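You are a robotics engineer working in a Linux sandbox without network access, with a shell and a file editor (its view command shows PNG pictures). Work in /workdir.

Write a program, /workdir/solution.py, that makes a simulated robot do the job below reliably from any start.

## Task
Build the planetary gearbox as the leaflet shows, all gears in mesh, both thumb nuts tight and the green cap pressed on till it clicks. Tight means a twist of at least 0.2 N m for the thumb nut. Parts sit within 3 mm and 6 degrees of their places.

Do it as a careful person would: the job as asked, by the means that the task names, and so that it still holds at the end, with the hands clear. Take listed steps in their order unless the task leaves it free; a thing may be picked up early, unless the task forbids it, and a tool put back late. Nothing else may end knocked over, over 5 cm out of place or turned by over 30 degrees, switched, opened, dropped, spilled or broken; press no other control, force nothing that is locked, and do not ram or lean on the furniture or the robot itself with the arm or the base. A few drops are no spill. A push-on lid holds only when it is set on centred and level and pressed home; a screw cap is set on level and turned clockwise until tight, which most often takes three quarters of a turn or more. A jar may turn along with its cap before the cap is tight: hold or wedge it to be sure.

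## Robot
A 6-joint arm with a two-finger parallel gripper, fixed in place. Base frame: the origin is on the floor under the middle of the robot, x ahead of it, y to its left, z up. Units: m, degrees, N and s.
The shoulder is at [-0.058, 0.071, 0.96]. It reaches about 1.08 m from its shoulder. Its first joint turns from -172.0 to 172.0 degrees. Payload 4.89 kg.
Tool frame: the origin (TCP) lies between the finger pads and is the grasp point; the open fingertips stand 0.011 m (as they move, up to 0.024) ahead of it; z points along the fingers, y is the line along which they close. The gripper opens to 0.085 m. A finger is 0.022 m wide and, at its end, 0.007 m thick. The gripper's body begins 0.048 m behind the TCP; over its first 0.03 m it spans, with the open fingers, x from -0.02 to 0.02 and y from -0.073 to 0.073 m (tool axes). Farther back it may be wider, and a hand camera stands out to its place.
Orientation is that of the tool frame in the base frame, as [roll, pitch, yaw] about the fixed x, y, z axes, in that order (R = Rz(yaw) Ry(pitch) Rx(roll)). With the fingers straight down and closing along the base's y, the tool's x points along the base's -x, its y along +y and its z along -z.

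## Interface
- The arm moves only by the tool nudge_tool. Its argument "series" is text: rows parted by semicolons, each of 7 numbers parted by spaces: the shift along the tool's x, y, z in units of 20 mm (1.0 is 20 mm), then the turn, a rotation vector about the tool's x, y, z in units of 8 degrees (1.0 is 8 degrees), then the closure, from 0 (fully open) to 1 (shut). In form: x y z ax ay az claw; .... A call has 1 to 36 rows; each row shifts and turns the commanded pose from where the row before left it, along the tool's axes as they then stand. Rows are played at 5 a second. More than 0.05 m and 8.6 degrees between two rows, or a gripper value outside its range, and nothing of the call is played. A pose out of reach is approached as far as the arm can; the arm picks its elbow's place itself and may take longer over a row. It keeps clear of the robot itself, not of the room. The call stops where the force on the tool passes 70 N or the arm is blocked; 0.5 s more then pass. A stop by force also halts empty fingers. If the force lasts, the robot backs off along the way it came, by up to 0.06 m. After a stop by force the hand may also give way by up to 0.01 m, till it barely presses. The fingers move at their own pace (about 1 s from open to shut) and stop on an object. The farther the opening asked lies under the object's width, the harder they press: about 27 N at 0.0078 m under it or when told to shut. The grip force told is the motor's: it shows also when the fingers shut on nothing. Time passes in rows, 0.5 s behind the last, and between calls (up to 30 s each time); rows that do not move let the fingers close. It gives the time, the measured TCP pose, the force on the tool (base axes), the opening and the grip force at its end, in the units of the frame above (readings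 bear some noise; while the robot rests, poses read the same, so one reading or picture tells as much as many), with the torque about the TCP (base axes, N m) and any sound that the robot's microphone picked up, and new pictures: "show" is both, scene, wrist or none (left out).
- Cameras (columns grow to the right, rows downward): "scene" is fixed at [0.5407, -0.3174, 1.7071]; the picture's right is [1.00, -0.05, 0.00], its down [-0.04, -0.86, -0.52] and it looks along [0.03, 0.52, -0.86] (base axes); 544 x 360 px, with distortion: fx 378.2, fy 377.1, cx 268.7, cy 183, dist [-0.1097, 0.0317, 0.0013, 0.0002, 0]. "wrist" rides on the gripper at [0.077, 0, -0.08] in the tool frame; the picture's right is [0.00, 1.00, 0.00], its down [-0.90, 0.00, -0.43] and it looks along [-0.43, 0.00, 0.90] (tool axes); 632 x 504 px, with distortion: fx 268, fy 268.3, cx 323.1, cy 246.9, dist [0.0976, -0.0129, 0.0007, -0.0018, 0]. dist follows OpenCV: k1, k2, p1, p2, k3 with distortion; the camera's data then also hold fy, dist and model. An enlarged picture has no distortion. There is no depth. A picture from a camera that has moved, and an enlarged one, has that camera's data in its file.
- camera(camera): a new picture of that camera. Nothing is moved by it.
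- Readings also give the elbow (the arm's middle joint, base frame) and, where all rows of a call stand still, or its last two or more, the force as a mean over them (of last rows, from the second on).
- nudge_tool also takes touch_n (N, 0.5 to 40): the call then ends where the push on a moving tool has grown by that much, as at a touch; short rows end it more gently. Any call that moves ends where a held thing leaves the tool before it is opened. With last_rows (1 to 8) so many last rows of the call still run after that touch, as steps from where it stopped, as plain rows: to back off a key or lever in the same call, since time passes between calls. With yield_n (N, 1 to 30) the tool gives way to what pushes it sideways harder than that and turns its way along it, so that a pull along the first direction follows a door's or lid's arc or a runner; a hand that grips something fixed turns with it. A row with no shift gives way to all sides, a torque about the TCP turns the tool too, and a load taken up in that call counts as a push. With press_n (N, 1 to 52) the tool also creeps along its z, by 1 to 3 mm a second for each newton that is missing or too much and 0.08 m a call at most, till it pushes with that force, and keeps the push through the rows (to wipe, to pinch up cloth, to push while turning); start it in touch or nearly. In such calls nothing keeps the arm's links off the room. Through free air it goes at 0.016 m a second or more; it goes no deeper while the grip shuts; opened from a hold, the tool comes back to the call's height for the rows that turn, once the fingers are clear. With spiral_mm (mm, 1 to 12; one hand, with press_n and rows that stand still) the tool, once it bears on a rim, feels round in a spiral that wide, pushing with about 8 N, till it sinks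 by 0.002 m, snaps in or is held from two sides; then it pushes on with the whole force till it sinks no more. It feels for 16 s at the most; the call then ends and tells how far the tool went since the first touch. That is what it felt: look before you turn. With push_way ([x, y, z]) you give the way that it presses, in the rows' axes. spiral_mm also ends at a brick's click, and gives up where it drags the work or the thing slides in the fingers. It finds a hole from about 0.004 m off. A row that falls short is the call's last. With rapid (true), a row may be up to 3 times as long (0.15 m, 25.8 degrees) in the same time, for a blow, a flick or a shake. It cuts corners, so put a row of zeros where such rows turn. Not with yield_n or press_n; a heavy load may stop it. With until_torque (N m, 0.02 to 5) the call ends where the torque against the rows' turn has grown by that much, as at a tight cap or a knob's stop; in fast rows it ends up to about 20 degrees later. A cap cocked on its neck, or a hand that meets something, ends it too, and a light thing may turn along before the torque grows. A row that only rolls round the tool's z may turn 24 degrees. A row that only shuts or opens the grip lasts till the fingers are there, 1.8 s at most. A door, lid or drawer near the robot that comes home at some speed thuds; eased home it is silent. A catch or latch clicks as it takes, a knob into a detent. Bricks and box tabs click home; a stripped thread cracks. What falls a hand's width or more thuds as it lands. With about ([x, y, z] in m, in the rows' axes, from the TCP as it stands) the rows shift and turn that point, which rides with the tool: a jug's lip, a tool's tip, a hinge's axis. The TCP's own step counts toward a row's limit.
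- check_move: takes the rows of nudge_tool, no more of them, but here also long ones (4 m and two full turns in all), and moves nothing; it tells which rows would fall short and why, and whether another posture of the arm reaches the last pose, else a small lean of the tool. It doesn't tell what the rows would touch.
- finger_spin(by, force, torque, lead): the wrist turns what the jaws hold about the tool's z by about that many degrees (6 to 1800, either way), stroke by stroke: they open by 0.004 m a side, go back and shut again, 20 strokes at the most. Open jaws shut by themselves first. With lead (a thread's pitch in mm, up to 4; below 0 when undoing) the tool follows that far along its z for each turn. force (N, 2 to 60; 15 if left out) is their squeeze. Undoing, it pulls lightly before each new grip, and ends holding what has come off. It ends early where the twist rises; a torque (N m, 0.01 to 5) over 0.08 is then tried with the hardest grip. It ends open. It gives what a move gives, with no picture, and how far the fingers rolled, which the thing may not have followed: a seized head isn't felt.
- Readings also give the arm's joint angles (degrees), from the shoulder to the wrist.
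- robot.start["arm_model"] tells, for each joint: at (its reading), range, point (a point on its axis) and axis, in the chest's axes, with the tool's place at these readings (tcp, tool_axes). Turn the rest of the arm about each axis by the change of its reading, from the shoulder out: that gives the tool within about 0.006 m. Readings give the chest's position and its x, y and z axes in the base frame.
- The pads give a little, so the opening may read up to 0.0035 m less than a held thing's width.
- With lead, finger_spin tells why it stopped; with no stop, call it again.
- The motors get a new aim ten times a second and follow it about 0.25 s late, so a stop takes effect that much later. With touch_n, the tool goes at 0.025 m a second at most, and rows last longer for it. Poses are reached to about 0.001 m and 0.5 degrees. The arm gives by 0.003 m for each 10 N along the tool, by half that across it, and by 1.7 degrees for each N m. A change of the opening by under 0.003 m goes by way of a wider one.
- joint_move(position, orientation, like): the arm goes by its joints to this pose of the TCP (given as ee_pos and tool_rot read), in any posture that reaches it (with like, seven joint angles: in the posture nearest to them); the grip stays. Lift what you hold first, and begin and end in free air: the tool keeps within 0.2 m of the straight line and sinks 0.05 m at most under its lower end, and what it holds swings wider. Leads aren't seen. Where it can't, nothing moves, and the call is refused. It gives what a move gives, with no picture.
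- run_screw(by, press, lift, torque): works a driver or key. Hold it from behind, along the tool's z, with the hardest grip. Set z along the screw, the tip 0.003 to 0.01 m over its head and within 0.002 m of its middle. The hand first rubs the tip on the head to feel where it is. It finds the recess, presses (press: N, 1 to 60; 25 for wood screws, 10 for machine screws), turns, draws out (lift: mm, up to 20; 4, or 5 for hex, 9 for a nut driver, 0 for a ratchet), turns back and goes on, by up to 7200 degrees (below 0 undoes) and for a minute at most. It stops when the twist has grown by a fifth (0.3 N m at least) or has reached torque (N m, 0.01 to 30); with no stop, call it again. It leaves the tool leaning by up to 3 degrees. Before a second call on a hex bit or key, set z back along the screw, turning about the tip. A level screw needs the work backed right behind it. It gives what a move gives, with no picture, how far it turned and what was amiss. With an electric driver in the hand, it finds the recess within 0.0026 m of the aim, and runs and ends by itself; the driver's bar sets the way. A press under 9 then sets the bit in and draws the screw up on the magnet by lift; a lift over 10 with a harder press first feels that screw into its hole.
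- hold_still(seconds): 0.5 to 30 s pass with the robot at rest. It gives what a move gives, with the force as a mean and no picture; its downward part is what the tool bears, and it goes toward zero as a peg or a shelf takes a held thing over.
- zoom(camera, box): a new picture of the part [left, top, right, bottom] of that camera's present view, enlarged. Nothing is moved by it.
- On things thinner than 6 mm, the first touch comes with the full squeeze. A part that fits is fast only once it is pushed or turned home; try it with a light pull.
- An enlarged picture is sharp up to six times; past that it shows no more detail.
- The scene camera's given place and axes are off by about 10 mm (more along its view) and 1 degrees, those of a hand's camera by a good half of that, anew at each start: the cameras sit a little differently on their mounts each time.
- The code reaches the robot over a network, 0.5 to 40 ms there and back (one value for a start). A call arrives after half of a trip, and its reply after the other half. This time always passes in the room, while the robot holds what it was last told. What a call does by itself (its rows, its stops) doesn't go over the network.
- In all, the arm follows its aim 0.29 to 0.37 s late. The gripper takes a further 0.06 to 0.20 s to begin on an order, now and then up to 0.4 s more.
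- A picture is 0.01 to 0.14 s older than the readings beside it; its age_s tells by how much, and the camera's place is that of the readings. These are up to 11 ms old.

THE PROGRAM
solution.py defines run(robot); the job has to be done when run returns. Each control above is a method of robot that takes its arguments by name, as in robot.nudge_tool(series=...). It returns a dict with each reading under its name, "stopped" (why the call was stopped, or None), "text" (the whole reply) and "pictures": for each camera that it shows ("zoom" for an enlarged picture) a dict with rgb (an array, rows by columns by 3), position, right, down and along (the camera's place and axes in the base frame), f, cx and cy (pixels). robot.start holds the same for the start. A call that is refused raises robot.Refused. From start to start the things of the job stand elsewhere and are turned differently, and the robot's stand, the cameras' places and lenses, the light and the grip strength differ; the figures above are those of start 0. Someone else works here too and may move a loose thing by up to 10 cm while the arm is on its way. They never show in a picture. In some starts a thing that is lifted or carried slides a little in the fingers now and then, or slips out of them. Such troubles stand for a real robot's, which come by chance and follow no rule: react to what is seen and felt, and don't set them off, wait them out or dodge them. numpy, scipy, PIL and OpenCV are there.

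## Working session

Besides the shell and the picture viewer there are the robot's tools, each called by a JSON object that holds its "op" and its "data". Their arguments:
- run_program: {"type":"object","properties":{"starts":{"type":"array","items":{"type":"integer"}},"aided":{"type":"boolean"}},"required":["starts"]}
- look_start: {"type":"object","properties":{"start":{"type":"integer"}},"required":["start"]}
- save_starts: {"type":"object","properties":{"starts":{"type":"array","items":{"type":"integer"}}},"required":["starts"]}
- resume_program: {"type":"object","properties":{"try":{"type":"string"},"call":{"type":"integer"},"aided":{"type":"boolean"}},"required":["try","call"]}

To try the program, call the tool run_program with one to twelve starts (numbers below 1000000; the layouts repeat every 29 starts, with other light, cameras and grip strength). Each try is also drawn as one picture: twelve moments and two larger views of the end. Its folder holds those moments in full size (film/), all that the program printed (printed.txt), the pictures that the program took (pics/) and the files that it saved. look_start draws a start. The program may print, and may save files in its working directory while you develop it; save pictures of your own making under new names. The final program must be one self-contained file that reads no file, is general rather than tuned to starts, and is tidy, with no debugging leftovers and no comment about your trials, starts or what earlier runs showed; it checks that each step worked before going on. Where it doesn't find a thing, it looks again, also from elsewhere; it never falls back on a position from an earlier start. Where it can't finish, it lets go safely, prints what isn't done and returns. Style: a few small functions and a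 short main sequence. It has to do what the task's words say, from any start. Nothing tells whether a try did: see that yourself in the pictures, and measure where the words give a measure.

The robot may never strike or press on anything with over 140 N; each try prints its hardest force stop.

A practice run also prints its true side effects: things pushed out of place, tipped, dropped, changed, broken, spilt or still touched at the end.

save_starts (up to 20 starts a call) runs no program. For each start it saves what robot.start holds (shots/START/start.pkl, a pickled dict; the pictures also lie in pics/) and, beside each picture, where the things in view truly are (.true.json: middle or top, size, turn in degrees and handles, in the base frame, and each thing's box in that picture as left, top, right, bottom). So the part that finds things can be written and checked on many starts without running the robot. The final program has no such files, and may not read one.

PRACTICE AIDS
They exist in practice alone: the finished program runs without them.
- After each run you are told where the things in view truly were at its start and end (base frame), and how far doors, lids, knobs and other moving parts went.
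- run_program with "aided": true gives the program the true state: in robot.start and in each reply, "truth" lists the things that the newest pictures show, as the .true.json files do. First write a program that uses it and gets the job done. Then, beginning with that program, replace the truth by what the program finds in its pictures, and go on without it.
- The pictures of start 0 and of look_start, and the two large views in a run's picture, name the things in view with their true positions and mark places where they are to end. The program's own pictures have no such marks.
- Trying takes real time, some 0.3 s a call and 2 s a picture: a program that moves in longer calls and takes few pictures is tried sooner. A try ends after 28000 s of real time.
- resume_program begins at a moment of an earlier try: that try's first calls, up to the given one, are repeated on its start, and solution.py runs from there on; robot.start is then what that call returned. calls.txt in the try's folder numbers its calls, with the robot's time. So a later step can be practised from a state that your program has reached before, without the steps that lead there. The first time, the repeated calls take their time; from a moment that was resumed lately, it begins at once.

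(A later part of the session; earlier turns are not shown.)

```bash
cd /workdir && sed -n 520,1030p solution.py
```

```text
    """Poses along the straight way, rolling the wrist the way that its joint allows."""
    roll = posture(goal).roll - posture(start).roll
    turn = unscrew(inv(start) @ goal @ pose(yaw=-roll))[3:]
    shift = goal[:3, 3] - start[:3, 3]

    def at(share):
        return pose(*share * shift) @ start @ screw([0, 0, 0, *share * turn]) @ pose(yaw=share * roll)

    angle = 100 * np.linalg.norm(unscrew(inv(start) @ at(0.01))[3:])
    count = int(np.ceil(max(np.linalg.norm(shift) / step, angle / 8 - 0.03, 1)))
    return [at((k + 1) / count) for k in range(count)]


class Arm:
    """Moves the hand in the base frame and takes pictures with its camera."""

    def __init__(self, robot):
        self.robot, self.aim, self.opening, self.heard = robot, np.eye(4), FULL_OPENING, ""
        self.note(robot.start)
        self.lens = robot.start["pictures"]["wrist"]
        self.mount = inv(self.hand) @ picture_pose(self.lens)

    def note(self, reply):
        tool = pose(*1000 * np.array(reply["ee_pos"]))
        tool[:3, :3] = Rotation.from_euler("xyz", reply["tool_rot"], degrees=True).as_matrix()
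        self.reply, self.hand, self.width = reply, tool @ HAND_IN_TOOL, 1000 * reply["width"]
        self.heard += str(reply.get("heard") or "")
        stopped = reply["stopped"] or next((reply[key] for key in reply if key.startswith("out of reach")), None)
        if stopped or np.linalg.norm(self.aim[:3, 3] - self.hand[:3, 3]) > 15:
            self.aim = self.hand
        return stopped

    def play(self, path, **options):
        """Follows the poses, one row each; returns why it was stopped, if it was."""
        for first in range(0, len(path), 36):
            rows = []
            for hand in path[first:first + 36]:
                step = unscrew(HAND_IN_TOOL @ inv(self.aim) @ hand @ inv(HAND_IN_TOOL))
                rows.append(" ".join(f"{v:.5f}" for v in (*step[:3] / 20, *step[3:] / 8,
                                                          1 - self.opening / FULL_OPENING)))
                self.aim = hand
            stopped = self.note(self.robot.nudge_tool(series=";".join(rows), **options))
            if stopped:
                return stopped
        return None

    def move(self, *goals, step=35.0, rest=0, **options):
        path = [self.aim]
        for goal in goals:
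            path += between(path[-1], goal, step)
        return self.play(path[1:] + path[-1:] * rest, **options)

    def creep(self, goal, gates, touch):
        """Straight to the goal or the first touch, slowly at those distances from it where things may meet."""
        way = self.aim[:3, 3] - goal[:3, 3]
        left = [np.linalg.norm(way) + 0.01]
        while left[-1] > 0:
            near = any(-3 < left[-1] - gate < 6 for gate in gates)
            left.append(max(0, left[-1] - (1.2 if near else 4)))
        return self.play([pose(*distance * unit(way)) @ goal for distance in left[1:]], touch_n=touch)

    def press(self, path, force, **options):
        """Follows the poses while pushing straight down."""
        down = -(self.aim @ inv(HAND_IN_TOOL))[2, :3]
        stopped = self.play(path, press_n=force, push_way=down.round(4).tolist(), **options)
        self.aim = self.hand
        return stopped

    def roll_to(self, roll, **options):
        """Sets the fingers, then turns the hand quickly about their axis."""
        angle = roll - posture(self.aim).roll
        return self.play([self.aim @ pose(yaw=yaw) for yaw in sweep(angle, 23)], **options)

    def settle(self, goal):
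        """Goes to a pose close by, as exactly as the arm can."""
        tool = goal @ inv(HAND_IN_TOOL)
        angles = Rotation.from_matrix(tool[:3, :3]).as_euler("xyz", degrees=True)
        self.aim = goal
        self.note(self.robot.joint_move(position=(tool[:3, 3] / 1000).tolist(), orientation=angles.tolist(),
                                        like=self.reply["joint angles"]))

    def set_fingers(self, opening):
        self.opening = opening
        self.play([self.aim] * 2)

    def empty(self):
        return self.width < self.opening + 1.5

    def fingers(self):
        return [(FINGER, self.hand @ pose(yaw=yaw) @ pose(0, self.width / 2 + 3.5, -1)) for yaw in (0, 180)]

    def look(self, points, margin, blockers=()):
        """An enlarged picture that takes in the points and a margin round them."""
        lens = self.lens
        size = np.array(lens["rgb"].shape[1::-1])
        spread = np.reshape(points, (-1, 1, 3)) + np.c_[disc(margin, sides=8), np.zeros(8)]
        local = apply(inv(self.hand @ self.mount), spread.reshape(-1, 3))
        flat = np.clip(local[:, :2] / np.maximum(local[:, 2:], 1), -1.2, 1.2)
        pixels = flat * (1 + lens["dist"][0] * (flat ** 2).sum(1, keepdims=True)) * lens["f"] + [lens["cx"], lens["cy"]]
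        half = np.clip((np.ptp(pixels, axis=0) / size).max(), 1 / 6, 1) * size / 2
        middle = np.clip((pixels.min(0) + pixels.max(0)) / 2, half, size - half)
        reply = self.robot.zoom(camera="wrist", box=[int(round(v)) for v in (*middle - half, *middle + half)])
        return View(reply["pictures"]["zoom"], self.hand @ self.mount, [*blockers, *self.fingers()])


def facing(point, distance, ahead=0.0):
    """A hand pose that has the point this far under its fingertips, leaning out if it has to."""
    for lean in range(0, 60, 3):
        hand = rolled(point) @ leaning(lean) @ pose(-ahead, 0, distance)
        if posture(hand).stretch < 0.98:
            break
    return hand


# ---------------------------------------------------------------- finding things

# Height of each part's plainest face, and the ranges of its hue, saturation and brightness.
LOOKS = {
    "base": (11.1, (-20, 160), (0, 100), (0, 255)),
    "carrier": (8, (95, 120), (90, 255), (0, 255)),
    "short spacer": (11, (-20, 160), (0, 80), (140, 255)),
    "long spacer": (18, (-20, 160), (0, 80), (0, 135)),
    "ring": (11, (-20, 160), (0, 70), (0, 225)),
    "planet": (20.3, (5, 16), (85, 255), (0, 255)),
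    "sun": (21.2, (17, 35), (100, 255), (0, 255)),
    "nut": (14.2, (15, 35), (75, 255), (0, 255)),
    "crank": (8, (-10, 6), (85, 255), (0, 255)),
    "cap": (12, (50, 90), (70, 255), (0, 255)),
}


def has_colour(name, rgb):
    hsv = cv2.cvtColor(rgb, cv2.COLOR_RGB2HSV).astype(int)
    hsv[..., 0] = (hsv[..., 0] + 20) % 180 - 20
    low, high = np.transpose(LOOKS[name][1:])
    return ((hsv >= low) & (hsv <= high)).all(-1)


def looks_like(view, name, T):
    """Whether the picture has the part's colour where the part would be."""
    _, pixels, normals = view.outline(SHAPES[name], T)
    inside = np.float32([pixels - 1.2 * view.scale(T) * normals])
    return len(pixels) > 20 and has_colour(name, cv2.remap(view.rgb, inside, None, cv2.INTER_NEAREST)).mean() > 0.3


def convincing(name, support):
    """Whether a fit is good enough; grey parts need a better one, as shadows can pass for them."""
    return support > (0.62 if name in ON_POSTS else 0.33)


def sightings(view, name, table):
    """Poses, with their support, of the upright parts of one kind that a wide picture shows."""
    shape = SHAPES[name]
    rim = shape.edges[(shape.edges[:, 0, 2] == LOOKS[name][0]) & (shape.edges[:, 3, 2] > 0)]
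    points, normals = rim[:, 0], rim[:, 2]
    grain = max(1.0, shape.radius / 35)
    span = int(300 / grain)
    middle = view.on_level(view.size / 2, table + points[0, 2])
    corners = np.float32(view.size * [[0, 0], [1, 0], [1, 1], [0, 1]])
    level = np.float32((view.on_level(corners, middle[2]) - middle)[:, :2] / grain + span)
    field = edge_field(cv2.warpPerspective(view.rgb, cv2.getPerspectiveTransform(corners, level), (2 * span, 2 * span)))
    poses = turns(shape, np.eye(4))
    scores = np.array([correlate(field, apply(T, points)[:, :2] / grain + span, apply(T, normals)[:, :2], span)
                       for T in poses])
    best = scores.max(0)
    peaks = np.argwhere((best > 0.25) & (best == cv2.dilate(best, np.ones((31, 31)))))
    for row, column in peaks:
        place = middle[:2] + grain * np.array([column - span, row - span])
        T = pose(*place, table) @ poses[scores[:, row, column].argmax()]
        if view.shows(view.project(apply(T, points))).mean() > 0.85 and looks_like(view, name, T):
            yield search(view, shape, turns(shape, T) if shape.period < 90 else [T], 3, STANDING)


def patches(view, name, table):
    """Places that stand out from their surroundings and have the part's colour and about its size."""
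    shape = SHAPES[name]
    odd = np.linalg.norm(view.smooth - even_grain(cv2.medianBlur(view.rgb, 81)), axis=2) > 35
    mask = cv2.morphologyEx(np.uint8(odd & has_colour(name, view.rgb)), cv2.MORPH_OPEN, np.ones((5, 5)))
    for contour in cv2.findContours(mask, cv2.RETR_LIST, cv2.CHAIN_APPROX_NONE)[0]:
        centre, radius = cv2.minEnclosingCircle(contour)
        T = pose(*view.on_level(np.array(centre), table + shape.height / 2) - shape.middle)
        if 0.6 < radius / view.scale(T) / np.hypot(shape.radius, shape.height / 2) < 1.4:
            yield T


def resting_poses(shape, tilt, side, place):
    """The shape lying over this place with that tilt and that side down, at every turn."""
    lying = leaning(tilt) @ pose(yaw=-side) @ pose(*-shape.middle)
    return turns(shape, pose(*place) @ pose(z=-apply(lying, shape.corners)[:, 2].min()) @ lying)


def tipped(shape, T):
    """The shape tipped over a little to each side."""
    return [T @ pose(*shape.middle) @ screw([0, 0, 0, x, y, 0]) @ pose(*-shape.middle) for x, y in disc(19, sides=8)]


def evidence(views, shape, T):
    """How many of the shape's edges the pictures bear out, less those that they lack."""
    return sum((view.support(shape, T) - 0.45) * len(view.outline(shape, T)[0]) for view in views)


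def stereo_points(one, other):
    """The places of the marks that both pictures show."""
    sift = cv2.SIFT_create(contrastThreshold=0.02)
    (marks, looks), (more, more_looks) = (sift.detectAndCompute(view.rgb, None) for view in (one, other))
    pairs = np.array([(marks[best.queryIdx].pt, more[best.trainIdx].pt)
                      for best, second in cv2.BFMatcher().knnMatch(looks, more_looks, k=2)
                      if best.distance < 0.7 * second.distance]).reshape(-1, 2, 2)
    first, second = one.rays(pairs[:, 0]), other.rays(pairs[:, 1])
    shift, across = other.camera[:3, 3] - one.camera[:3, 3], np.cross(first, second)
    depth = (np.cross(shift, second) * across).sum(1) / ((across ** 2).sum(1) + 1e-12)
    return (one.camera[:3, 3] + depth[:, None] * first)[(abs(unit(across) @ shift) < 2) & (depth > 100)]


def standing_sheet(points, table, centre):
    """The leaflet among these points: its pose (origin at its foot, x along it, z up it) and its width."""
    points = points[(points[:, 2] > table + 30) & (np.linalg.norm(points - centre, axis=1) < 650)]
    if len(points) < 30:
        raise Trouble("the leaflet is not in view")
    trios = points[np.random.default_rng(0).integers(len(points), size=(400, 3))]
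    normals = unit(np.cross(trios[:, 1] - trios[:, 0], trios[:, 2] - trios[:, 0]))
    near = abs(((points - trios[:, :1]) * normals[:, None]).sum(2)) < 5
    sheet = points[near[(near.sum(1) * (abs(abs(normals[:, 2]) - 0.45) < 0.35)).argmax()]]
    middle = sheet.mean(0)
    back = np.linalg.svd(sheet - middle, full_matrices=False)[2][2]
    back *= -np.sign(back[2])
    along = unit(np.cross(back, [0, 0, 1]))
    up = np.cross(along, back)
    ends = np.percentile((sheet - middle) @ along, [0.5, 99.5])
    T = pose(*middle + along * ends.mean() + up * (table - middle[2]) / up[2])
    T[:3, :3] = np.c_[along, back, up]
    return T, np.ptp(ends) + 50


def true_mount(views, mount, base):
    """The camera's mount and the base's pose that best explain pictures from many sides."""
    shape, hands = SHAPES["base"], [view.camera @ inv(mount) for view in views]
    fits = [search(view, shape, [base], 20, FREE)[0] for view in views]
    for reach in (4, 2.5):
        matches = [view.match(shape, T, reach) for view, T in zip(views, fits)]

        def errors(change):
            T = base @ pose(*change[6:])
            return np.concatenate([view.misfit(match, T, hand @ mount @ screw(change[:6])) * np.sqrt(match[3])
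                                   for view, match, hand in zip(views, matches, hands)])

        change = least_squares(errors, np.zeros(10), loss="soft_l1", f_scale=0.5).x
        mount, base = mount @ screw(change[:6]), base @ pose(*change[6:])
        fits = [base] * len(views)
        for view, hand in zip(views, hands):
            view.camera = hand @ mount
    return mount, base, [view.support(shape, base) for view in views]


# ---------------------------------------------------------------- the bench

CLEAR_OF_ALL, CLEAR_OF_SHAFT = 360.0, 104.0


class Part:
    """A part with its pose, how sure that is (1 once examined), its pose in the hand and the grasps that failed."""

    def __init__(self, name, T, support=1.0):
        self.name, self.shape, self.pose, self.support = name, SHAPES[name], T, support
        self.hold, self.misses = None, []

    def middle(self):
        return apply(self.pose, self.shape.middle)

    def cloud(self):
        return apply(self.pose, self.shape.cloud)

    def spun(self, hand, yaw):
        """Where the hand that holds this part gets to when it turns the part about the part's axis."""
        return hand @ self.hold @ pose(yaw=yaw) @ inv(self.hold)


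class Bench:
    """What is known of the table: the leaflet, the base, the parts and where there is bare room."""

    def __init__(self, robot):
        self.arm, self.table = Arm(robot), 740.0
        self.leaflet, self.foot = np.zeros((0, 3)), None
        self.base, self.held, self.loose, self.fitted = None, None, [], []
        self.mistaken, self.spots = [], []

    def gearbox(self):
        return [self.base, *self.fitted] if self.base else []

    def last(self, name):
        """The part of this kind that was fitted last, or else the base."""
        return [self.base, *(part for part in self.fitted if part.name == name)][-1]

    def likely(self):
        """The loose parts that were seen best, of each kind no more than are left to fit."""
        ranked = sorted(self.loose, key=lambda part: -part.support)
        left = Counter(step[0] for step in STEPS[len(self.fitted):])
        return sum(([part for part in ranked if part.name == name][:left[name]] for name in left), [])

    def obstacles(self, but, point, within=350):
        parts = [part for part in self.gearbox() + self.likely() if part is not but]
        points = np.vstack([self.leaflet] + [part.cloud() for part in parts])
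        return points[np.linalg.norm(points - point, axis=1) < within]

    def places_under(self, point):
        """Where something may rest at this point: on the table, or at any height of the gearbox if that is there."""
        cloud = np.vstack([part.cloud() for part in self.gearbox()])
        top = cloud[np.hypot(*(cloud - point).T[:2]) < 20, 2].max(initial=self.table)
        return np.array([[*point[:2], z] for z in np.arange(self.table + 2, top + 3, 10)])

    def load(self, hand):
        """Points of whatever is held, with the hand at this pose."""
        return apply(hand @ self.held.hold, self.held.shape.cloud) if self.held else hand[None, :3, 3]

    def go(self, goal, height=CLEAR_OF_SHAFT):
        """Up, across and down to the goal, as much higher as the leaflet asks for."""
        arm = self.arm
        for lift in np.linspace(height, CLEAR_OF_ALL, 9):
            start, end = (pose(z=max(0, self.table + lift - self.load(hand)[:, 2].min())) @ hand
                          for hand in (arm.aim, goal))
            up, across, down = ([within_reach(hand) for hand in between(*ends, 35)]
                                for ends in ((arm.aim, start), (start, end), (end, goal)))
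            if all(min(clearance(hand, arm.opening, self.leaflet), gap_between(self.load(hand), self.leaflet)) > 12
                   for hand in across):
                break
        stopped = arm.move(*up, *across, *down, step=45, rest=2)
        if stopped:
            raise Trouble(stopped)

    def overlook(self, point, margin):
        """A picture from high over the point, or from as near there as the arm gets."""
        with suppress(Trouble):
            self.go(at_height(facing(point, CLEAR_OF_ALL), self.table + CLEAR_OF_ALL), CLEAR_OF_ALL)
        return self.arm.look(point, margin)

    def set_leaflet(self, views):
        self.foot, width = standing_sheet(stereo_points(*views), self.table, self.base.pose[:3, 3])
        along, up = np.mgrid[-width / 2:width / 2:12, 0:310:12].reshape(2, -1)
        self.leaflet = apply(self.foot, np.c_[along, 0 * up, up])


def find_base(bench):
    """Looks for the base, first where the scene camera points and then round about."""
    picture = bench.arm.robot.start["pictures"]["scene"]
    scene = View(picture, picture_pose(picture))
    for shift in [(0, 0), *disc(150, sides=5), *disc(320, sides=8)]:
        view = bench.overlook(scene.on_level(scene.centre, bench.table) + [*shift, 0], 220)
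        T, support = max(sightings(view, "base", bench.table), key=lambda fit: fit[1], default=(None, 0))
        if support > 0.55:  # its ends are alike; the crank is to point to the one that is to the right and near
            return Part("base", min(T, T @ pose(yaw=180), key=lambda way: abs(posture(way).roll - 60)))
    raise Trouble("the base is nowhere in sight")


def calibrate(bench):
    """Finds the base, the leaflet, the table's height and how the camera really sits on the hand."""
    arm = bench.arm
    bench.base = find_base(bench)
    centre = bench.base.pose[:3, 3]
    above = at_height(facing(centre, CLEAR_OF_ALL), bench.table + CLEAR_OF_ALL)
    pair = []
    for side in (-35, 35):
        bench.go(above @ pose(0, side))
        pair.append(arm.look(centre, 1000))
    bench.set_leaflet(pair)
    views, upright = [], pose(*centre, yaw_of(above))
    for lean_x, lean_y, yaw, distance in (
            (0, 5, 0, 360), (0, 5, -90, 330), (0, 20, -130, 140), (28, 10, -60, 140), (-28, 0, -30, 140),
            (0, -25, 0, 130), (0, 0, 0, 115), (0, 22, 0, 130), (28, 0, 30, 140), (-28, 10, 60, 140),
            (0, 20, 130, 140), (0, 5, 90, 330)):
        hand = upright @ screw([0, 0, 0, lean_x, lean_y, 0]) @ pose(yaw=yaw) @ pose(-30, 0, distance)
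        if reachable(hand) and clearance(hand, arm.opening, bench.leaflet) > 35:
            bench.go(hand)
            views.append(arm.look(apply(bench.base.pose, bench.base.shape.corners), 15))
    mount, T, supports = true_mount(views, arm.mount, bench.base.pose)
    if len(views) < 4 or min(supports) < 0.35:
        raise Trouble("the pictures of the base do not agree")
    for view in pair:
        view.camera = view.camera @ inv(arm.mount) @ mount
    arm.mount, bench.base.pose, bench.table = mount, T, T[2, 3]
    bench.set_leaflet(pair)


def look_at(bench, part, margin):
    """A picture of the part that knows what else is in the way."""
    if bench.held:
        bench.held.pose = bench.arm.hand @ bench.held.hold
    known = bench.gearbox() + [other for other in bench.loose if other.support == 1]
    others = [(other.shape, other.pose) for other in known if other is not part and apart(other.pose, part.pose) < 200]
    return bench.arm.look(apply(part.pose, part.shape.corners), margin, others)


def rise(shape, expected, seen):
    """How much higher than expected the shape is seen, where that is most."""
    return (apply(seen, shape.corners) - apply(expected, shape.corners))[:, 2].max()


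def ways_to_lie(bench, part):
    """A picture of where the part is thought to be, and fits to it of each way that the part can rest there."""
    shape, places = part.shape, bench.places_under(part.middle())
    part.pose = pose(*places.mean(0), yaw_of(part.pose))
    view = look_at(bench, part, 22 + 2 * len(places))
    return view, [search(view, shape, resting_poses(shape, tilt, side, place), 16, LYING if tilt else STANDING)
                  for place in places for tilt, side in [(0, 0), *RESTS[part.name]]]


def possible(bench, view, part, T):
    """Whether the picture could show the part at this pose: in its colour, in the open, and sunk into nothing."""
    core = apply(T, part.shape.core)
    sunk = sum(other.shape.holds(apply(inv(other.pose), core)).mean() for other in bench.gearbox())
    shown = len(view.outline(part.shape, T)[0]) / len(part.shape.seen_edges((inv(T) @ view.camera)[:3, 3]))
    return sunk < 0.15 and core[:, 2].min() > bench.table - 9 and shown > 0.5 and looks_like(view, part.name, T)


def likeliest(bench, views, part, fits):
    """The fits that are possible, the best first."""
    fits = [fit for fit in fits if possible(bench, views[0], part, fit[0])]
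    return sorted(fits, key=lambda fit: -evidence(views, part.shape, fit[0])) or [(part.pose, 0.0)]


def note_part(bench, view, new):
    """Adds a loose part to those known, unless it is doubtful, printed, fitted, a known mistake or known better."""
    if not convincing(new.name, new.support) or not reachable(facing(new.middle(), 125, 40)):
        return
    eye = view.camera[:3, 3]
    others = np.vstack([bench.leaflet[bench.leaflet[:, 2] > bench.table + 18], bench.base.middle()]
                       + [part.middle() for part in bench.fitted]
                       + [part.middle() for part in bench.mistaken if part.name == new.name])
    explained = np.linalg.norm(np.cross(others - eye, unit(new.middle() - eye)), axis=1).min() < 10
    rivals = [part for part in bench.loose if part.name == new.name and apart(part.pose, new.pose) < 18]
    if not explained and all(new.support > part.support for part in rivals):
        bench.loose = [part for part in bench.loose if part not in rivals] + [new]


def look_round(bench, point, missing=None):
    """Notes the upright parts round a point, and the missing part however it lies."""
    view = bench.overlook(point, 200)
    for name in GRIPS:
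        for T, support in sightings(view, name, bench.table + 2):
            note_part(bench, view, Part(name, T, support))
    for T in patches(view, missing, bench.table + 2) if missing else []:
        part = Part(missing, T)
        close, fits = ways_to_lie(bench, part)
        part.pose, part.support = likeliest(bench, [close], part, fits)[0]
        note_part(bench, view, part)
    return view


def survey(bench, missing=None, shift=(0, 0)):
    """Looks over the table in front of the leaflet."""
    foot = pose(*bench.foot[:3, 3], yaw_of(bench.foot))
    foot = foot @ pose((inv(foot) @ bench.base.pose)[0, 3]) @ pose(*shift)
    tiles = (140, 120), (420, 120), (420, 360), (140, 360), (-140, 360), (-420, 360), (-420, 120), (-140, 120)
    return [look_round(bench, apply(foot, [along, -out, 0]), missing) for along, out in tiles]


def bare_spots(bench, views):
    """Places among the parts where one may be set down, the plainest and handiest first."""
    among = cv2.convexHull(np.float32([part.pose[:2, 3] for part in bench.loose]))
    area = np.vstack([np.c_[disc(radius, sides=72), np.zeros(72)] for radius in range(5, 56, 5)])
    spots = []
    for view in views:
        for pixel in np.mgrid[0.2:0.81:0.06, 0.2:0.81:0.06].reshape(2, -1).T * view.size:
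            spot = view.on_level(pixel, bench.table)
            if cv2.pointPolygonTest(among, spot[:2], True) > 10 and posture(pose(*spot)).stretch < 0.9:
                spots.append((view.clutter(spot + area) + apart(pose(*spot), bench.base.pose) / 150, spot))
    return [spot for _, spot in sorted(spots, key=lambda item: item[0])]


# ---------------------------------------------------------------- taking and leaving parts

LEANS = -48, 34


def best_in_both(bench, views, part, guesses):
    fits = [refine(views, part.shape, refine(views, part.shape, T, FREE, 4)[0], FREE) for T in guesses]
    return likeliest(bench, views, part, fits)[0]


def examine(bench, part):
    """Measures how a loose part lies; returns the pictures of it, or none if it is not there."""
    shape = part.shape
    bench.go(facing(bench.places_under(part.middle()).mean(0), 125, 40))
    view, fits = ways_to_lie(bench, part)
    views, fits = [view], likeliest(bench, [view], part, fits)
    T, support = fits[0]
    if support > 0.25 and (tilt_of(T) > 1 or support < 0.68 or T[2, 3] > bench.table + 8):
        part.pose = T
        bench.go(bench.arm.aim @ pose(20, 70))
        views.append(look_at(bench, part, 24))
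        T, support = best_in_both(bench, views, part, [guess for guess, _ in fits[:6]])
        if support < 0.68:
            T, support = best_in_both(bench, views, part, sum((tipped(shape, guess) for guess, _ in fits[:3]), [T]))
    if not convincing(part.name, support - 0.05):
        return []
    if part.name in ON_POSTS and tilt_of(T) > 100:
        T = T @ screw([0, 0, shape.height, 180, 0, 0])
    part.pose, part.support = T, 1.0
    bench.loose = [other for other in bench.loose if other is part or gap_between([other.middle()], part.cloud()) > 7]
    return views


def locate(bench, name):
    """The handiest loose part of this kind with pictures of it; looks farther and farther if it has gone."""
    shifts = [(0, 0), (140, 120), (-140, -100)]
    while True:
        known = [part for part in bench.likely() if part.name == name]
        if known:
            part = min(known, key=lambda part: (part.support < 1, apart(part.pose, bench.base.pose)))
            views = examine(bench, part)
            if views:
                return part, views
```

```bash
cd /workdir && sed -n 1030,1520p solution.py
```

```text
                return part, views
            bench.loose.remove(part)
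            bench.mistaken.append(part)
            look_round(bench, part.middle(), name)
        elif shifts:
            bench.mistaken = []
            survey(bench, name, shifts.pop(0))
        else:
            raise Hopeless(f"no {name} is to be found")


def grips_on(part):
    """Hand poses on the part as it lies, each with the width there and what speaks against it."""
    for grip, width, dislike in GRIPS[part.name]:
        for lean in range(-180, 180, 6):
            aimed = grip @ pose(z=3.5) @ leaning(lean)
            hand = part.pose @ aimed
            if tilt_of(hand) < 52 and abs(hand[2, 1]) < 0.35:
                missed = sum(np.exp(-np.linalg.norm(np.cross(hand[:3, 1], miss[:3, 1])) * 3 - apart(hand, miss) / 20)
                             for miss in part.misses)
                cost = (dislike + tilt_of(hand) + 1.2 * abs(lean) + 3 * abs(lean - np.clip(lean, *LEANS))
                        + 100 * abs(hand[2, 1]) + 100 * missed + abs(posture(hand).roll) / 20)
                for aside in (0, -4, 4, -8, 8):
                    for depth in (3.5, 7, 1.5):
                        yield aimed @ pose(aside, 0, -depth), width, cost + 3 * abs(aside) + 4 * abs(depth - 3.5)


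def placings(seat, hold, opening, obstacles):
    """The hand's poses that have a part, held like this, on its seat, each with the room round the hand."""
    for yaw in np.arange(0, 360, seat.period):
        hand = seat.pose @ pose(yaw=yaw) @ inv(hold)
        if tilt_of(hand) < 15 and reachable(hand):
            room = min(clearance(pose(z=z) @ hand, opening, obstacles) for z in (2, 20, 40, 80))
            if room > 1.5:
                yield hand, room


def choose_grip(bench, part, view, seat):
    """The best hand pose on the part that has room and is in reach, and the part's width there."""
    obstacles, round_seat = bench.obstacles(part, part.middle()), bench.obstacles(part, seat.pose[:3, 3])
    floor = max(bench.table, apply(part.pose, part.shape.corners)[:, 2].min())
    choices = []
    for held, width, cost in sorted(grips_on(part), key=lambda grip: grip[2]):
        hand, opening = part.pose @ held, width + 10
        if choices and cost > min(choice[0] for choice in choices):
            break
        if (lowest_point(hand, opening) > floor + 1 and reachable(hand) and reachable(pose(z=20) @ hand)
                and clearance(held, width + 2, part.shape.cloud) > 0
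                and all(clearance(hand @ pose(z=z), opening, obstacles) > 3 for z in (0, 25, 50))):
            detour = 0 if any(placings(seat, inv(held), width + 8, round_seat)) else 60
            choices.append((cost + detour + 2 * underfoot(view, hand, opening, floor), held, width))
    if not choices:
        raise Trouble(f"there is no room to take hold of the {part.name}")
    return min(choices, key=lambda choice: choice[0])[1:]


def underfoot(view, hand, opening, floor):
    """How uneven the surface looks where the open fingertips would come close to it."""
    if lowest_point(hand, opening) > floor + 10:
        return 0.0
    tip = np.mgrid[-12:12.1:1.0, opening / 2 - 1:opening / 2 + 9:1.0, 0:1].reshape(3, -1).T
    return max(view.clutter(apply(hand, tip * [1, side, 1])) for side in (1, -1))


def crossing(first, second, part):
    """The part's pose, slid along the first line of sight to where the second picture has it."""
    seen = apply(search(second, part.shape, [part.pose], 5, FLAT)[0], part.shape.middle)
    rays = np.c_[part.middle() - first.camera[:3, 3], seen - second.camera[:3, 3]]
    share = np.linalg.lstsq(rays, seen - part.middle(), rcond=None)[0][0]
    return pose(*rays[:, 0] * np.clip(share, -0.02, 0.02)) @ part.pose


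def untilted(T, upright, shape, slack):
    """The pose without its tilt against the upright one, if that lifts the shape's rim by less than the slack."""
    axis = np.cross(T[:3, 2], upright[:3, 2])
    if T[:3, 2] @ upright[:3, 2] < 0 or np.linalg.norm(axis) * shape.radius > slack:
        return T
    return nudged(T @ pose(*shape.middle), [0, 0, 0, *np.degrees(axis)]) @ pose(*-shape.middle)


def pick(bench, part, views, seat):
    arm = bench.arm
    held, width = choose_grip(bench, part, views[0], seat)
    before = held @ pose(z=apply(inv(held), part.shape.corners)[:, 2].max() + 10)
    arm.opening = width + 10
    bench.go(part.pose @ before)
    close = look_at(bench, part, 6)
    T, _ = refine([*views, close], part.shape, crossing(views[0], close, part), FREE if len(views) > 1 else STANDING)
    if close.support(part.shape, T) < 0.32:
        raise Trouble(f"the {part.name} is no longer where it was")
    part.pose = T = untilted(T, np.eye(4), part.shape, 0.9)
    part.misses.append(T @ held)
    arm.settle(T @ before)
    arm.creep(T @ held, [0], 5)
    if (inv(T @ held) @ arm.hand)[2, 3] < 2 * len(part.misses):
        arm.set_fingers(width - (6.5 if part.name == "ring" else 4.5))  # a hard squeeze could shoot it out
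    if abs(arm.width - width) > 3:
        arm.set_fingers(width + 10)
        arm.move(T @ before, step=10)
        raise Trouble(f"the fingers did not get hold of the {part.name}")
    part.hold = inv(arm.hand) @ T
    part.hold[1, 3] = inv(held)[1, 3]
    bench.held = part
    if len(bench.places_under(part.middle())) > 1:
        draw_out(bench)
    part.misses, bench.mistaken = [], []


def draw_out(bench):
    """Lifts the held part off the gearbox, but leaves it there if more comes up with it."""
    arm, start = bench.arm, bench.arm.aim
    below = bench.last("ring") if bench.held.name in ("planet", "sun") else bench.base
    for hand in between(start, pose(z=bench.table + CLEAR_OF_SHAFT - bench.load(start)[:, 2].min()) @ start, 12):
        stopped = arm.move(hand, step=6, touch_n=12)
        T, support = refine([look_at(bench, below, 8)], below.shape, below.pose, FREE, 6)
        if not arm.empty() and (stopped or support < 0.3 or rise(below.shape, below.pose, T) > 4):
            arm.move(start, step=5, touch_n=8)
            release(bench)
            raise Trouble("the part is stuck")


def measure_hold(bench):
    """Sees how the held part really sits between the fingers."""
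    part, shape = bench.held, bench.held.shape
    view = look_at(bench, part, 8)
    guesses = [part.pose @ pose(yaw=yaw) for yaw in range(-15, 16, 5)]
    T, support = search(view, shape, guesses, 6, FREE)
    if part.name == "nut":  # its bevelled rim tells little about its distance
        level = search(view, shape, guesses, 6, FLAT)[0]
        T = level if apart(level, part.pose) < 1.5 else T
    if support < 0.6:
        slid = [bench.arm.hand @ leaning(lean) @ pose(z=z) @ part.hold for lean in range(-40, 41, 8) for z in (0, -6)]
        T, support = max((T, support), search(view, shape, slid, 12, FREE), key=lambda fit: fit[1])
    if support < 0.45:
        raise Trouble(f"the {part.name} does not sit well between the fingers")
    part.pose = untilted(T, part.pose, shape, 0.6)
    part.hold = inv(bench.arm.hand) @ part.pose


def release(bench):
    """Opens the fingers and draws them clear."""
    arm = bench.arm
    bench.held.pose, bench.held = arm.hand @ bench.held.hold, None
    arm.set_fingers(arm.width + 8)
    arm.move(arm.aim @ pose(z=14), step=7)


def room_to_leave(bench, part):
    """The hand's pose that stands the held part on a bare spot, as nearly upright as it can."""
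    obstacles, opening = bench.obstacles(part, bench.base.middle(), 1000), bench.arm.width + 8
    lean = np.clip(np.degrees(np.arctan2(-part.hold[0, 2], part.hold[2, 2])), *LEANS)
    for spot in bench.spots:
        for roll in (0, 90, -90, 45, -45, 135, -135):
            hand = rolled(spot, roll) @ leaning(lean)
            low = min(lowest_point(hand, opening), bench.load(hand)[:, 2].min())
            hand = pose(*spot[:2] - bench.load(hand)[:, :2].mean(0), bench.table - low) @ hand
            if (reachable(hand) and reachable(pose(z=30) @ hand) and clearance(hand, opening, obstacles) > 12
                    and gap_between(bench.load(hand), obstacles) > 25):
                return hand
    raise Hopeless(f"there is no room to set the {part.name} down")


def free_hand(bench):
    """Sets down what is still held, or notes where it was lost."""
    arm, part = bench.arm, bench.held
    if part and arm.empty():
        part.pose, bench.held = arm.hand @ part.hold, None
    elif part:
        hand = room_to_leave(bench, part)
        bench.go(pose(z=30) @ hand)
        arm.creep(pose(z=-1) @ hand, [0, 4], 3)
        release(bench)


# ---------------------------------------------------------------- fitting parts

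SHAFT_TOP, POST_TOP, OUT_OF_MESH = 91.0, 69.3, 12.0
NUT_TORQUE = 0.3

# A part's pose when fitted, the turn after which it fits again, and how high over it the part enters its guide.
Seat = namedtuple("Seat", "pose period entry")


def seat_for(bench, name, direction, height):
    """The seat of the next part: turned as nearly like the leaflet as meshes with what is already there."""
    frame = bench.base.pose @ pose(z=height)

    def turn_of(part):
        return yaw_of(inv(frame) @ part.pose)

    if name in ("short spacer", "long spacer", "nut"):
        return Seat(frame @ pose(yaw=direction) @ pose(70), 15, POST_TOP - height)
    if name == "ring":
        return Seat(frame, 180, POST_TOP - height)
    if name == "planet":
        pin = turn_of(bench.last("carrier")) + direction
        return Seat(frame @ pose(yaw=pin) @ pose(30, yaw=15 - 3 * pin), 30, 20.3)
    if name == "sun":
        carrier = wrap(turn_of(bench.last("carrier")), 120)
        play = np.mean([wrap(15 - 2 * carrier - turn_of(planet), 30) for planet in bench.fitted[-3:]])
        return Seat(frame @ pose(yaw=4 * carrier + play), 60, SHAFT_TOP - height)
    if name == "cap":
        return Seat(frame, 15, SHAFT_TOP - height)
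    return Seat(frame @ pose(yaw=wrap(turn_of(bench.last("sun")), 60)), SHAPES[name].period, 8)


def on_seat(seat, part):
    """The part's pose on the seat if it keeps its turn."""
    return seat.pose @ pose(yaw=yaw_of(inv(seat.pose) @ part.pose))


def choose_placing(bench, seat):
    """The hand's pose that has the held part on its seat and leaves the hand most room."""
    arm, part = bench.arm, bench.held
    handy = 130 if part.name == "nut" else 0

    def cost(placing):
        roll = posture(placing[0]).roll
        return abs(roll - handy) / 30 + abs(roll - posture(arm.aim).roll) / 60 - min(placing[1], 10)

    choices = list(placings(seat, part.hold, arm.width + 8, bench.obstacles(part, seat.pose[:3, 3])))
    if not choices:
        raise Trouble(f"the {part.name} has to be taken hold of anew")
    return min(choices, key=cost)[0]


def shift_gearbox(bench, T):
    moved = T @ inv(bench.base.pose)
    for part in bench.gearbox():
        part.pose = moved @ part.pose


def track_base(bench):
    """Measures the base anew, from higher up if it is no longer where it was."""
    base = bench.base
    T, support = search(look_at(bench, base, 8), base.shape, [base.pose], 6, FLAT)
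    if support < 0.4:
        turned = [base.pose @ pose(yaw=yaw) for yaw in range(-60, 61, 2)]
        shift_gearbox(bench, search(bench.overlook(base.middle(), 220), base.shape, turned, 130, FLAT)[0])
        bench.go(facing(base.pose[:3, 3], 140, 30))
        T, support = search(look_at(bench, base, 15), base.shape, [base.pose], 12, FLAT)
        if support < 0.4:
            raise Trouble("the base is not to be seen")
    shift_gearbox(bench, T)


def line_up(bench, step):
    """Brings the held part just over its guide; returns its seat and the hand's pose for it."""
    arm, base = bench.arm, bench.base
    goal = choose_placing(bench, seat_for(bench, *step))
    bench.go(pose(z=bench.table + CLEAR_OF_SHAFT - bench.load(goal)[:, 2].min()) @ goal)
    measure_hold(bench)
    if look_at(bench, base, 8).support(base.shape, base.pose) < 0.3:
        track_base(bench)
    seat = seat_for(bench, *step)
    goal = choose_placing(bench, seat)
    entry = pose(z=seat.entry + 2.5) @ goal
    if not arm.move(at_height(entry, arm.aim[2, 3]), entry, step=5, touch_n=4):
        arm.settle(entry)
    return seat, goal


def thread_on(arm, part, seat, goal):
    """Feels for the post and pushes the part down it; returns whether it went home, or a ring well onto its posts."""
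    for _ in range(3):
        arm.press([arm.aim] * 3, 7, spiral_mm=2)
        if arm.hand[2, 3] - goal[2, 3] < (seat.entry - 12 if part.name == "ring" else 1.5) or arm.empty():
            return True
    return False


def lower_home(arm, part, seat, goal):
    """Lowers the part, following its guide and trying other turns where it catches; returns whether it went home."""
    for turn in (0, 7, -14, 21, 0):
        arm.creep(goal, [seat.entry, 10, 3], 6)
        left = arm.hand[2, 3] - goal[2, 3]
        if left < LEFT_PROUD[part.name] or arm.empty():
            return True
        arm.play([arm.aim] * 3)
        give = np.clip(0.2 * np.array(arm.reply["ft_force"][:2]), -1, 1)
        caught = goal = pose(*(arm.hand - goal)[:2, 3] + give) @ goal
        if left < OUT_OF_MESH:
            goal = part.spun(caught, turn)
        arm.move(*(pose(z=max(left + 1, OUT_OF_MESH)) @ hand for hand in (caught, goal)), step=3)
    return False


def insert(bench, step):
    """Puts the held part on its seat and lets go of it."""
    arm, part = bench.arm, bench.held
    for _ in range(2):
        seat, goal = line_up(bench, step)
        arm.set_fingers(0)
        home = (thread_on if part.name in ON_POSTS else lower_home)(arm, part, seat, goal)
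        if not home:
            measure_hold(bench)
        if home or part.pose[2, 3] < seat.pose[2, 3] + 2.5:
            if part.name == "nut" and not arm.empty():
                start_thread(arm, part)
            if part.name == "sun" and not arm.empty():
                turn_stage(bench, part, seat)
            return release(bench)
        draw_out(bench)
    raise Trouble(f"the {part.name} does not go home")


def level_ring(bench, ring):
    """Pushes the ring's ears down by turns if it has wedged between the posts or caught on one."""
    arm, top = bench.arm, at_height(bench.base.pose, ring.pose[2, 3] + ring.shape.height)
    for ear in 3 * sorted([top @ pose(70), top @ pose(-70)], key=lambda ear: -apart(ear, arm.hand)):
        bench.go(at_height(arm.aim, bench.table + 130))
        if sits(bench, ring):
            return
        hand = min(ear, ear @ pose(yaw=180), key=lambda hand: abs(posture(hand).roll))
        arm.opening = 11
        bench.go(at_height(hand, bench.table + POST_TOP + 16))
        arm.settle(arm.aim)
        arm.creep(hand, [0], 10)
        if arm.hand[2, 3] > bench.table + POST_TOP + 8:
            arm.press([arm.aim] * 3, 7, spiral_mm=4)
        if arm.hand[2, 3] > bench.table + POST_TOP + 8:
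            return


def start_thread(arm, nut):
    """Turns the nut onto its post under a light push."""
    arm.press([nut.spun(arm.aim, -yaw) for yaw in np.arange(0, min(200, posture(arm.aim).roll + 155), 8)], 4)


def free_rolls(bench, point, opening):
    """The range of the wrist's roll, round the present one, in which the hand keeps off the leaflet."""
    ends = []
    for step in (-5, 5):
        roll = posture(bench.arm.hand).roll
        while abs(roll + step) < 158 and clearance(rolled(point, roll + step), opening, bench.leaflet) > 12:
            roll += step
        ends.append(roll)
    return ends


def turn_stage(bench, sun, seat):
    """Turns the meshed sun, and with it its whole stage, till they stand as in the leaflet."""
    arm, roll = bench.arm, posture(bench.arm.aim).roll
    off = yaw_of(inv(bench.base.pose) @ seat.pose) + wrap(yaw_of(inv(seat.pose) @ arm.aim @ sun.hold), seat.period)
    turn = np.clip(roll - off, *free_rolls(bench, arm.aim[:3, 3], arm.width + 8)) - roll
    arm.play([sun.spun(arm.aim, yaw) for yaw in sweep(turn, 3)], until_torque=0.11)


def tighten(bench, nut):
    """Runs the nut down its post with a light grip, stroke by stroke, then twists it tight."""
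    arm, width = bench.arm, GRIPS["nut"][0][1]
    axis = apply(nut.pose, [0, 0, 6])
    hand = rolled(axis, posture(arm.hand).roll)
    arm.opening = width + 8
    bench.go(pose(z=15) @ hand)
    arm.settle(hand)
    end, start = free_rolls(bench, axis, width + 8)
    for _ in range(int(2400 / max(start - end, 100))):
        arm.opening = width + 8
        arm.roll_to(start)
        arm.opening = width - 5
        stopped = arm.roll_to(end, until_torque=0.11)
        if arm.width < width - 4:
            raise Trouble("the nut is no longer between the fingers")
        if stopped:
            break
    for _ in range(4):
        stopped = arm.note(arm.robot.finger_spin(by=900, force=20, torque=NUT_TORQUE, lead=1.0))
        if stopped:
            break
    arm.opening = arm.width
    arm.settle(rolled(axis + [0, 0, 20], posture(arm.hand).roll))
    if "torque asked" not in str(stopped):
        raise Trouble("the nut does not tighten")


def press_cap(bench, cap):
    """Pushes the cap on with the shut fingertips till it clicks."""
    arm = bench.arm
    top = pose(*cap.pose[:3, 3], yaw_of(arm.hand)) @ pose(z=cap.shape.height)
    bench.go(pose(z=10) @ top)
    arm.set_fingers(0)
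    arm.creep(pose(z=-1) @ top, [0, 4], 3)
    for force in (15, 28, 42):
        if "snap" in arm.heard or "click" in arm.heard:
            break
        arm.press([arm.aim] * 8, force)
    arm.settle(pose(z=15) @ top)
    if "snap" not in arm.heard and "click" not in arm.heard:
        raise Trouble("the cap did not click")


def sits(bench, part):
    """Whether the part is seen on its seat; its turn there is noted."""
    view = look_at(bench, part, 5)
    guesses = [part.pose @ pose(0, 0, z, yaw) for z in (0, 9) for yaw in range(-20, 21, 5)]
    T, support = search(view, part.shape, guesses, 3, FREE)
    off = inv(part.pose) @ T
    if support < 0.5 or np.linalg.norm(off[:3, 3]) > 4.5 or tilt_of(off) > 6 or rise(part.shape, part.pose, T) > 3.5:
        return False
    part.pose = part.pose @ pose(yaw=yaw_of(off))
    return True


def confirm(bench, part):
    """Checks the newly fitted part, from a second side if need be."""
    for hand in (at_height(bench.arm.aim, bench.table + 130), facing(part.pose[:3, 3], 110, 30)):
        bench.go(hand)
        if sits(bench, part):
            bench.loose.remove(part)
            bench.fitted.append(part)
            return
    raise Trouble(f"the {part.name} is not on its seat")


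def take_stock(bench, name):
    """Measures the gearbox anew: the base, the top ring and the turn of all that the next part meshes with."""
    bench.go(facing(bench.base.pose[:3, 3], 135, 30))
    track_base(bench)
    ring, carrier, sun = map(bench.last, ("ring", "carrier", "sun"))
    if ring.name == "ring" and not sits(bench, ring):
        level_ring(bench, ring)
    if name in ("carrier", "crank") and sun.name == "sun":
        sits(bench, sun)
    if name in ("planet", "sun"):
        before = carrier.pose
        sits(bench, carrier)
        for planet in bench.fitted[bench.fitted.index(ring) + 1:]:
            planet.pose = carrier.pose @ inv(before) @ planet.pose @ pose(yaw=3 * yaw_of(inv(carrier.pose) @ before))
            if name == "sun":
                sits(bench, planet)


# ---------------------------------------------------------------- the job

FASTENINGS = {"ring": level_ring, "nut": tighten, "cap": press_cap}


def get_bearings(bench):
    calibrate(bench)
    bench.spots = bare_spots(bench, survey(bench))


def fit(bench, step):
    """Fetches one part, fits it unless an earlier try left it on its seat, and checks it."""
    name = step[0]
    free_hand(bench)
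    take_stock(bench, name)
    part, views = locate(bench, name)
    seat = seat_for(bench, *step)
    if apart(part.pose, seat.pose) > 3 or abs(rise(part.shape, on_seat(seat, part), part.pose)) > 2:
        pick(bench, part, views, seat)
        bench.arm.heard = ""
        insert(bench, step)
    part.pose = on_seat(seat_for(bench, *step), part)
    if name in FASTENINGS:
        FASTENINGS[name](bench, part)
    confirm(bench, part)


def keep_trying(action, bench, *details):
    """Does the action, starting it over after each mishap."""
    for _ in range(15):
        try:
            return action(bench, *details)
        except (Trouble, bench.arm.robot.Refused) as trouble:
            print(f"Trying again: {trouble}")
    raise Hopeless("a step keeps failing")


def withdraw(bench):
    """Leaves the hand empty, open and well clear of the gearbox."""
    try:
        free_hand(bench)
        bench.go(at_height(bench.arm.aim, bench.table + 250))
        bench.arm.set_fingers(FULL_OPENING)
    except (Trouble, Hopeless, bench.arm.robot.Refused) as trouble:
        print(f"The hand could not be drawn clear: {trouble}")


def run(robot):
    bench = Bench(robot)
    try:
        keep_trying(get_bearings, bench)
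        for step in STEPS:
            keep_trying(fit, bench, step)
        print("The gearbox is built.")
    except Hopeless as trouble:
        print(f"Stopped: {trouble}. Not fitted: {', '.join(step[0] for step in STEPS[len(bench.fitted):])}.")
    withdraw(bench)
```

```bash
cd /workdir && cp solution.py x/final_v1.py && md5sum solution.py
```

```text
f63f2e3b1b35573eadaa28b17d2c2bc8  solution.py
```

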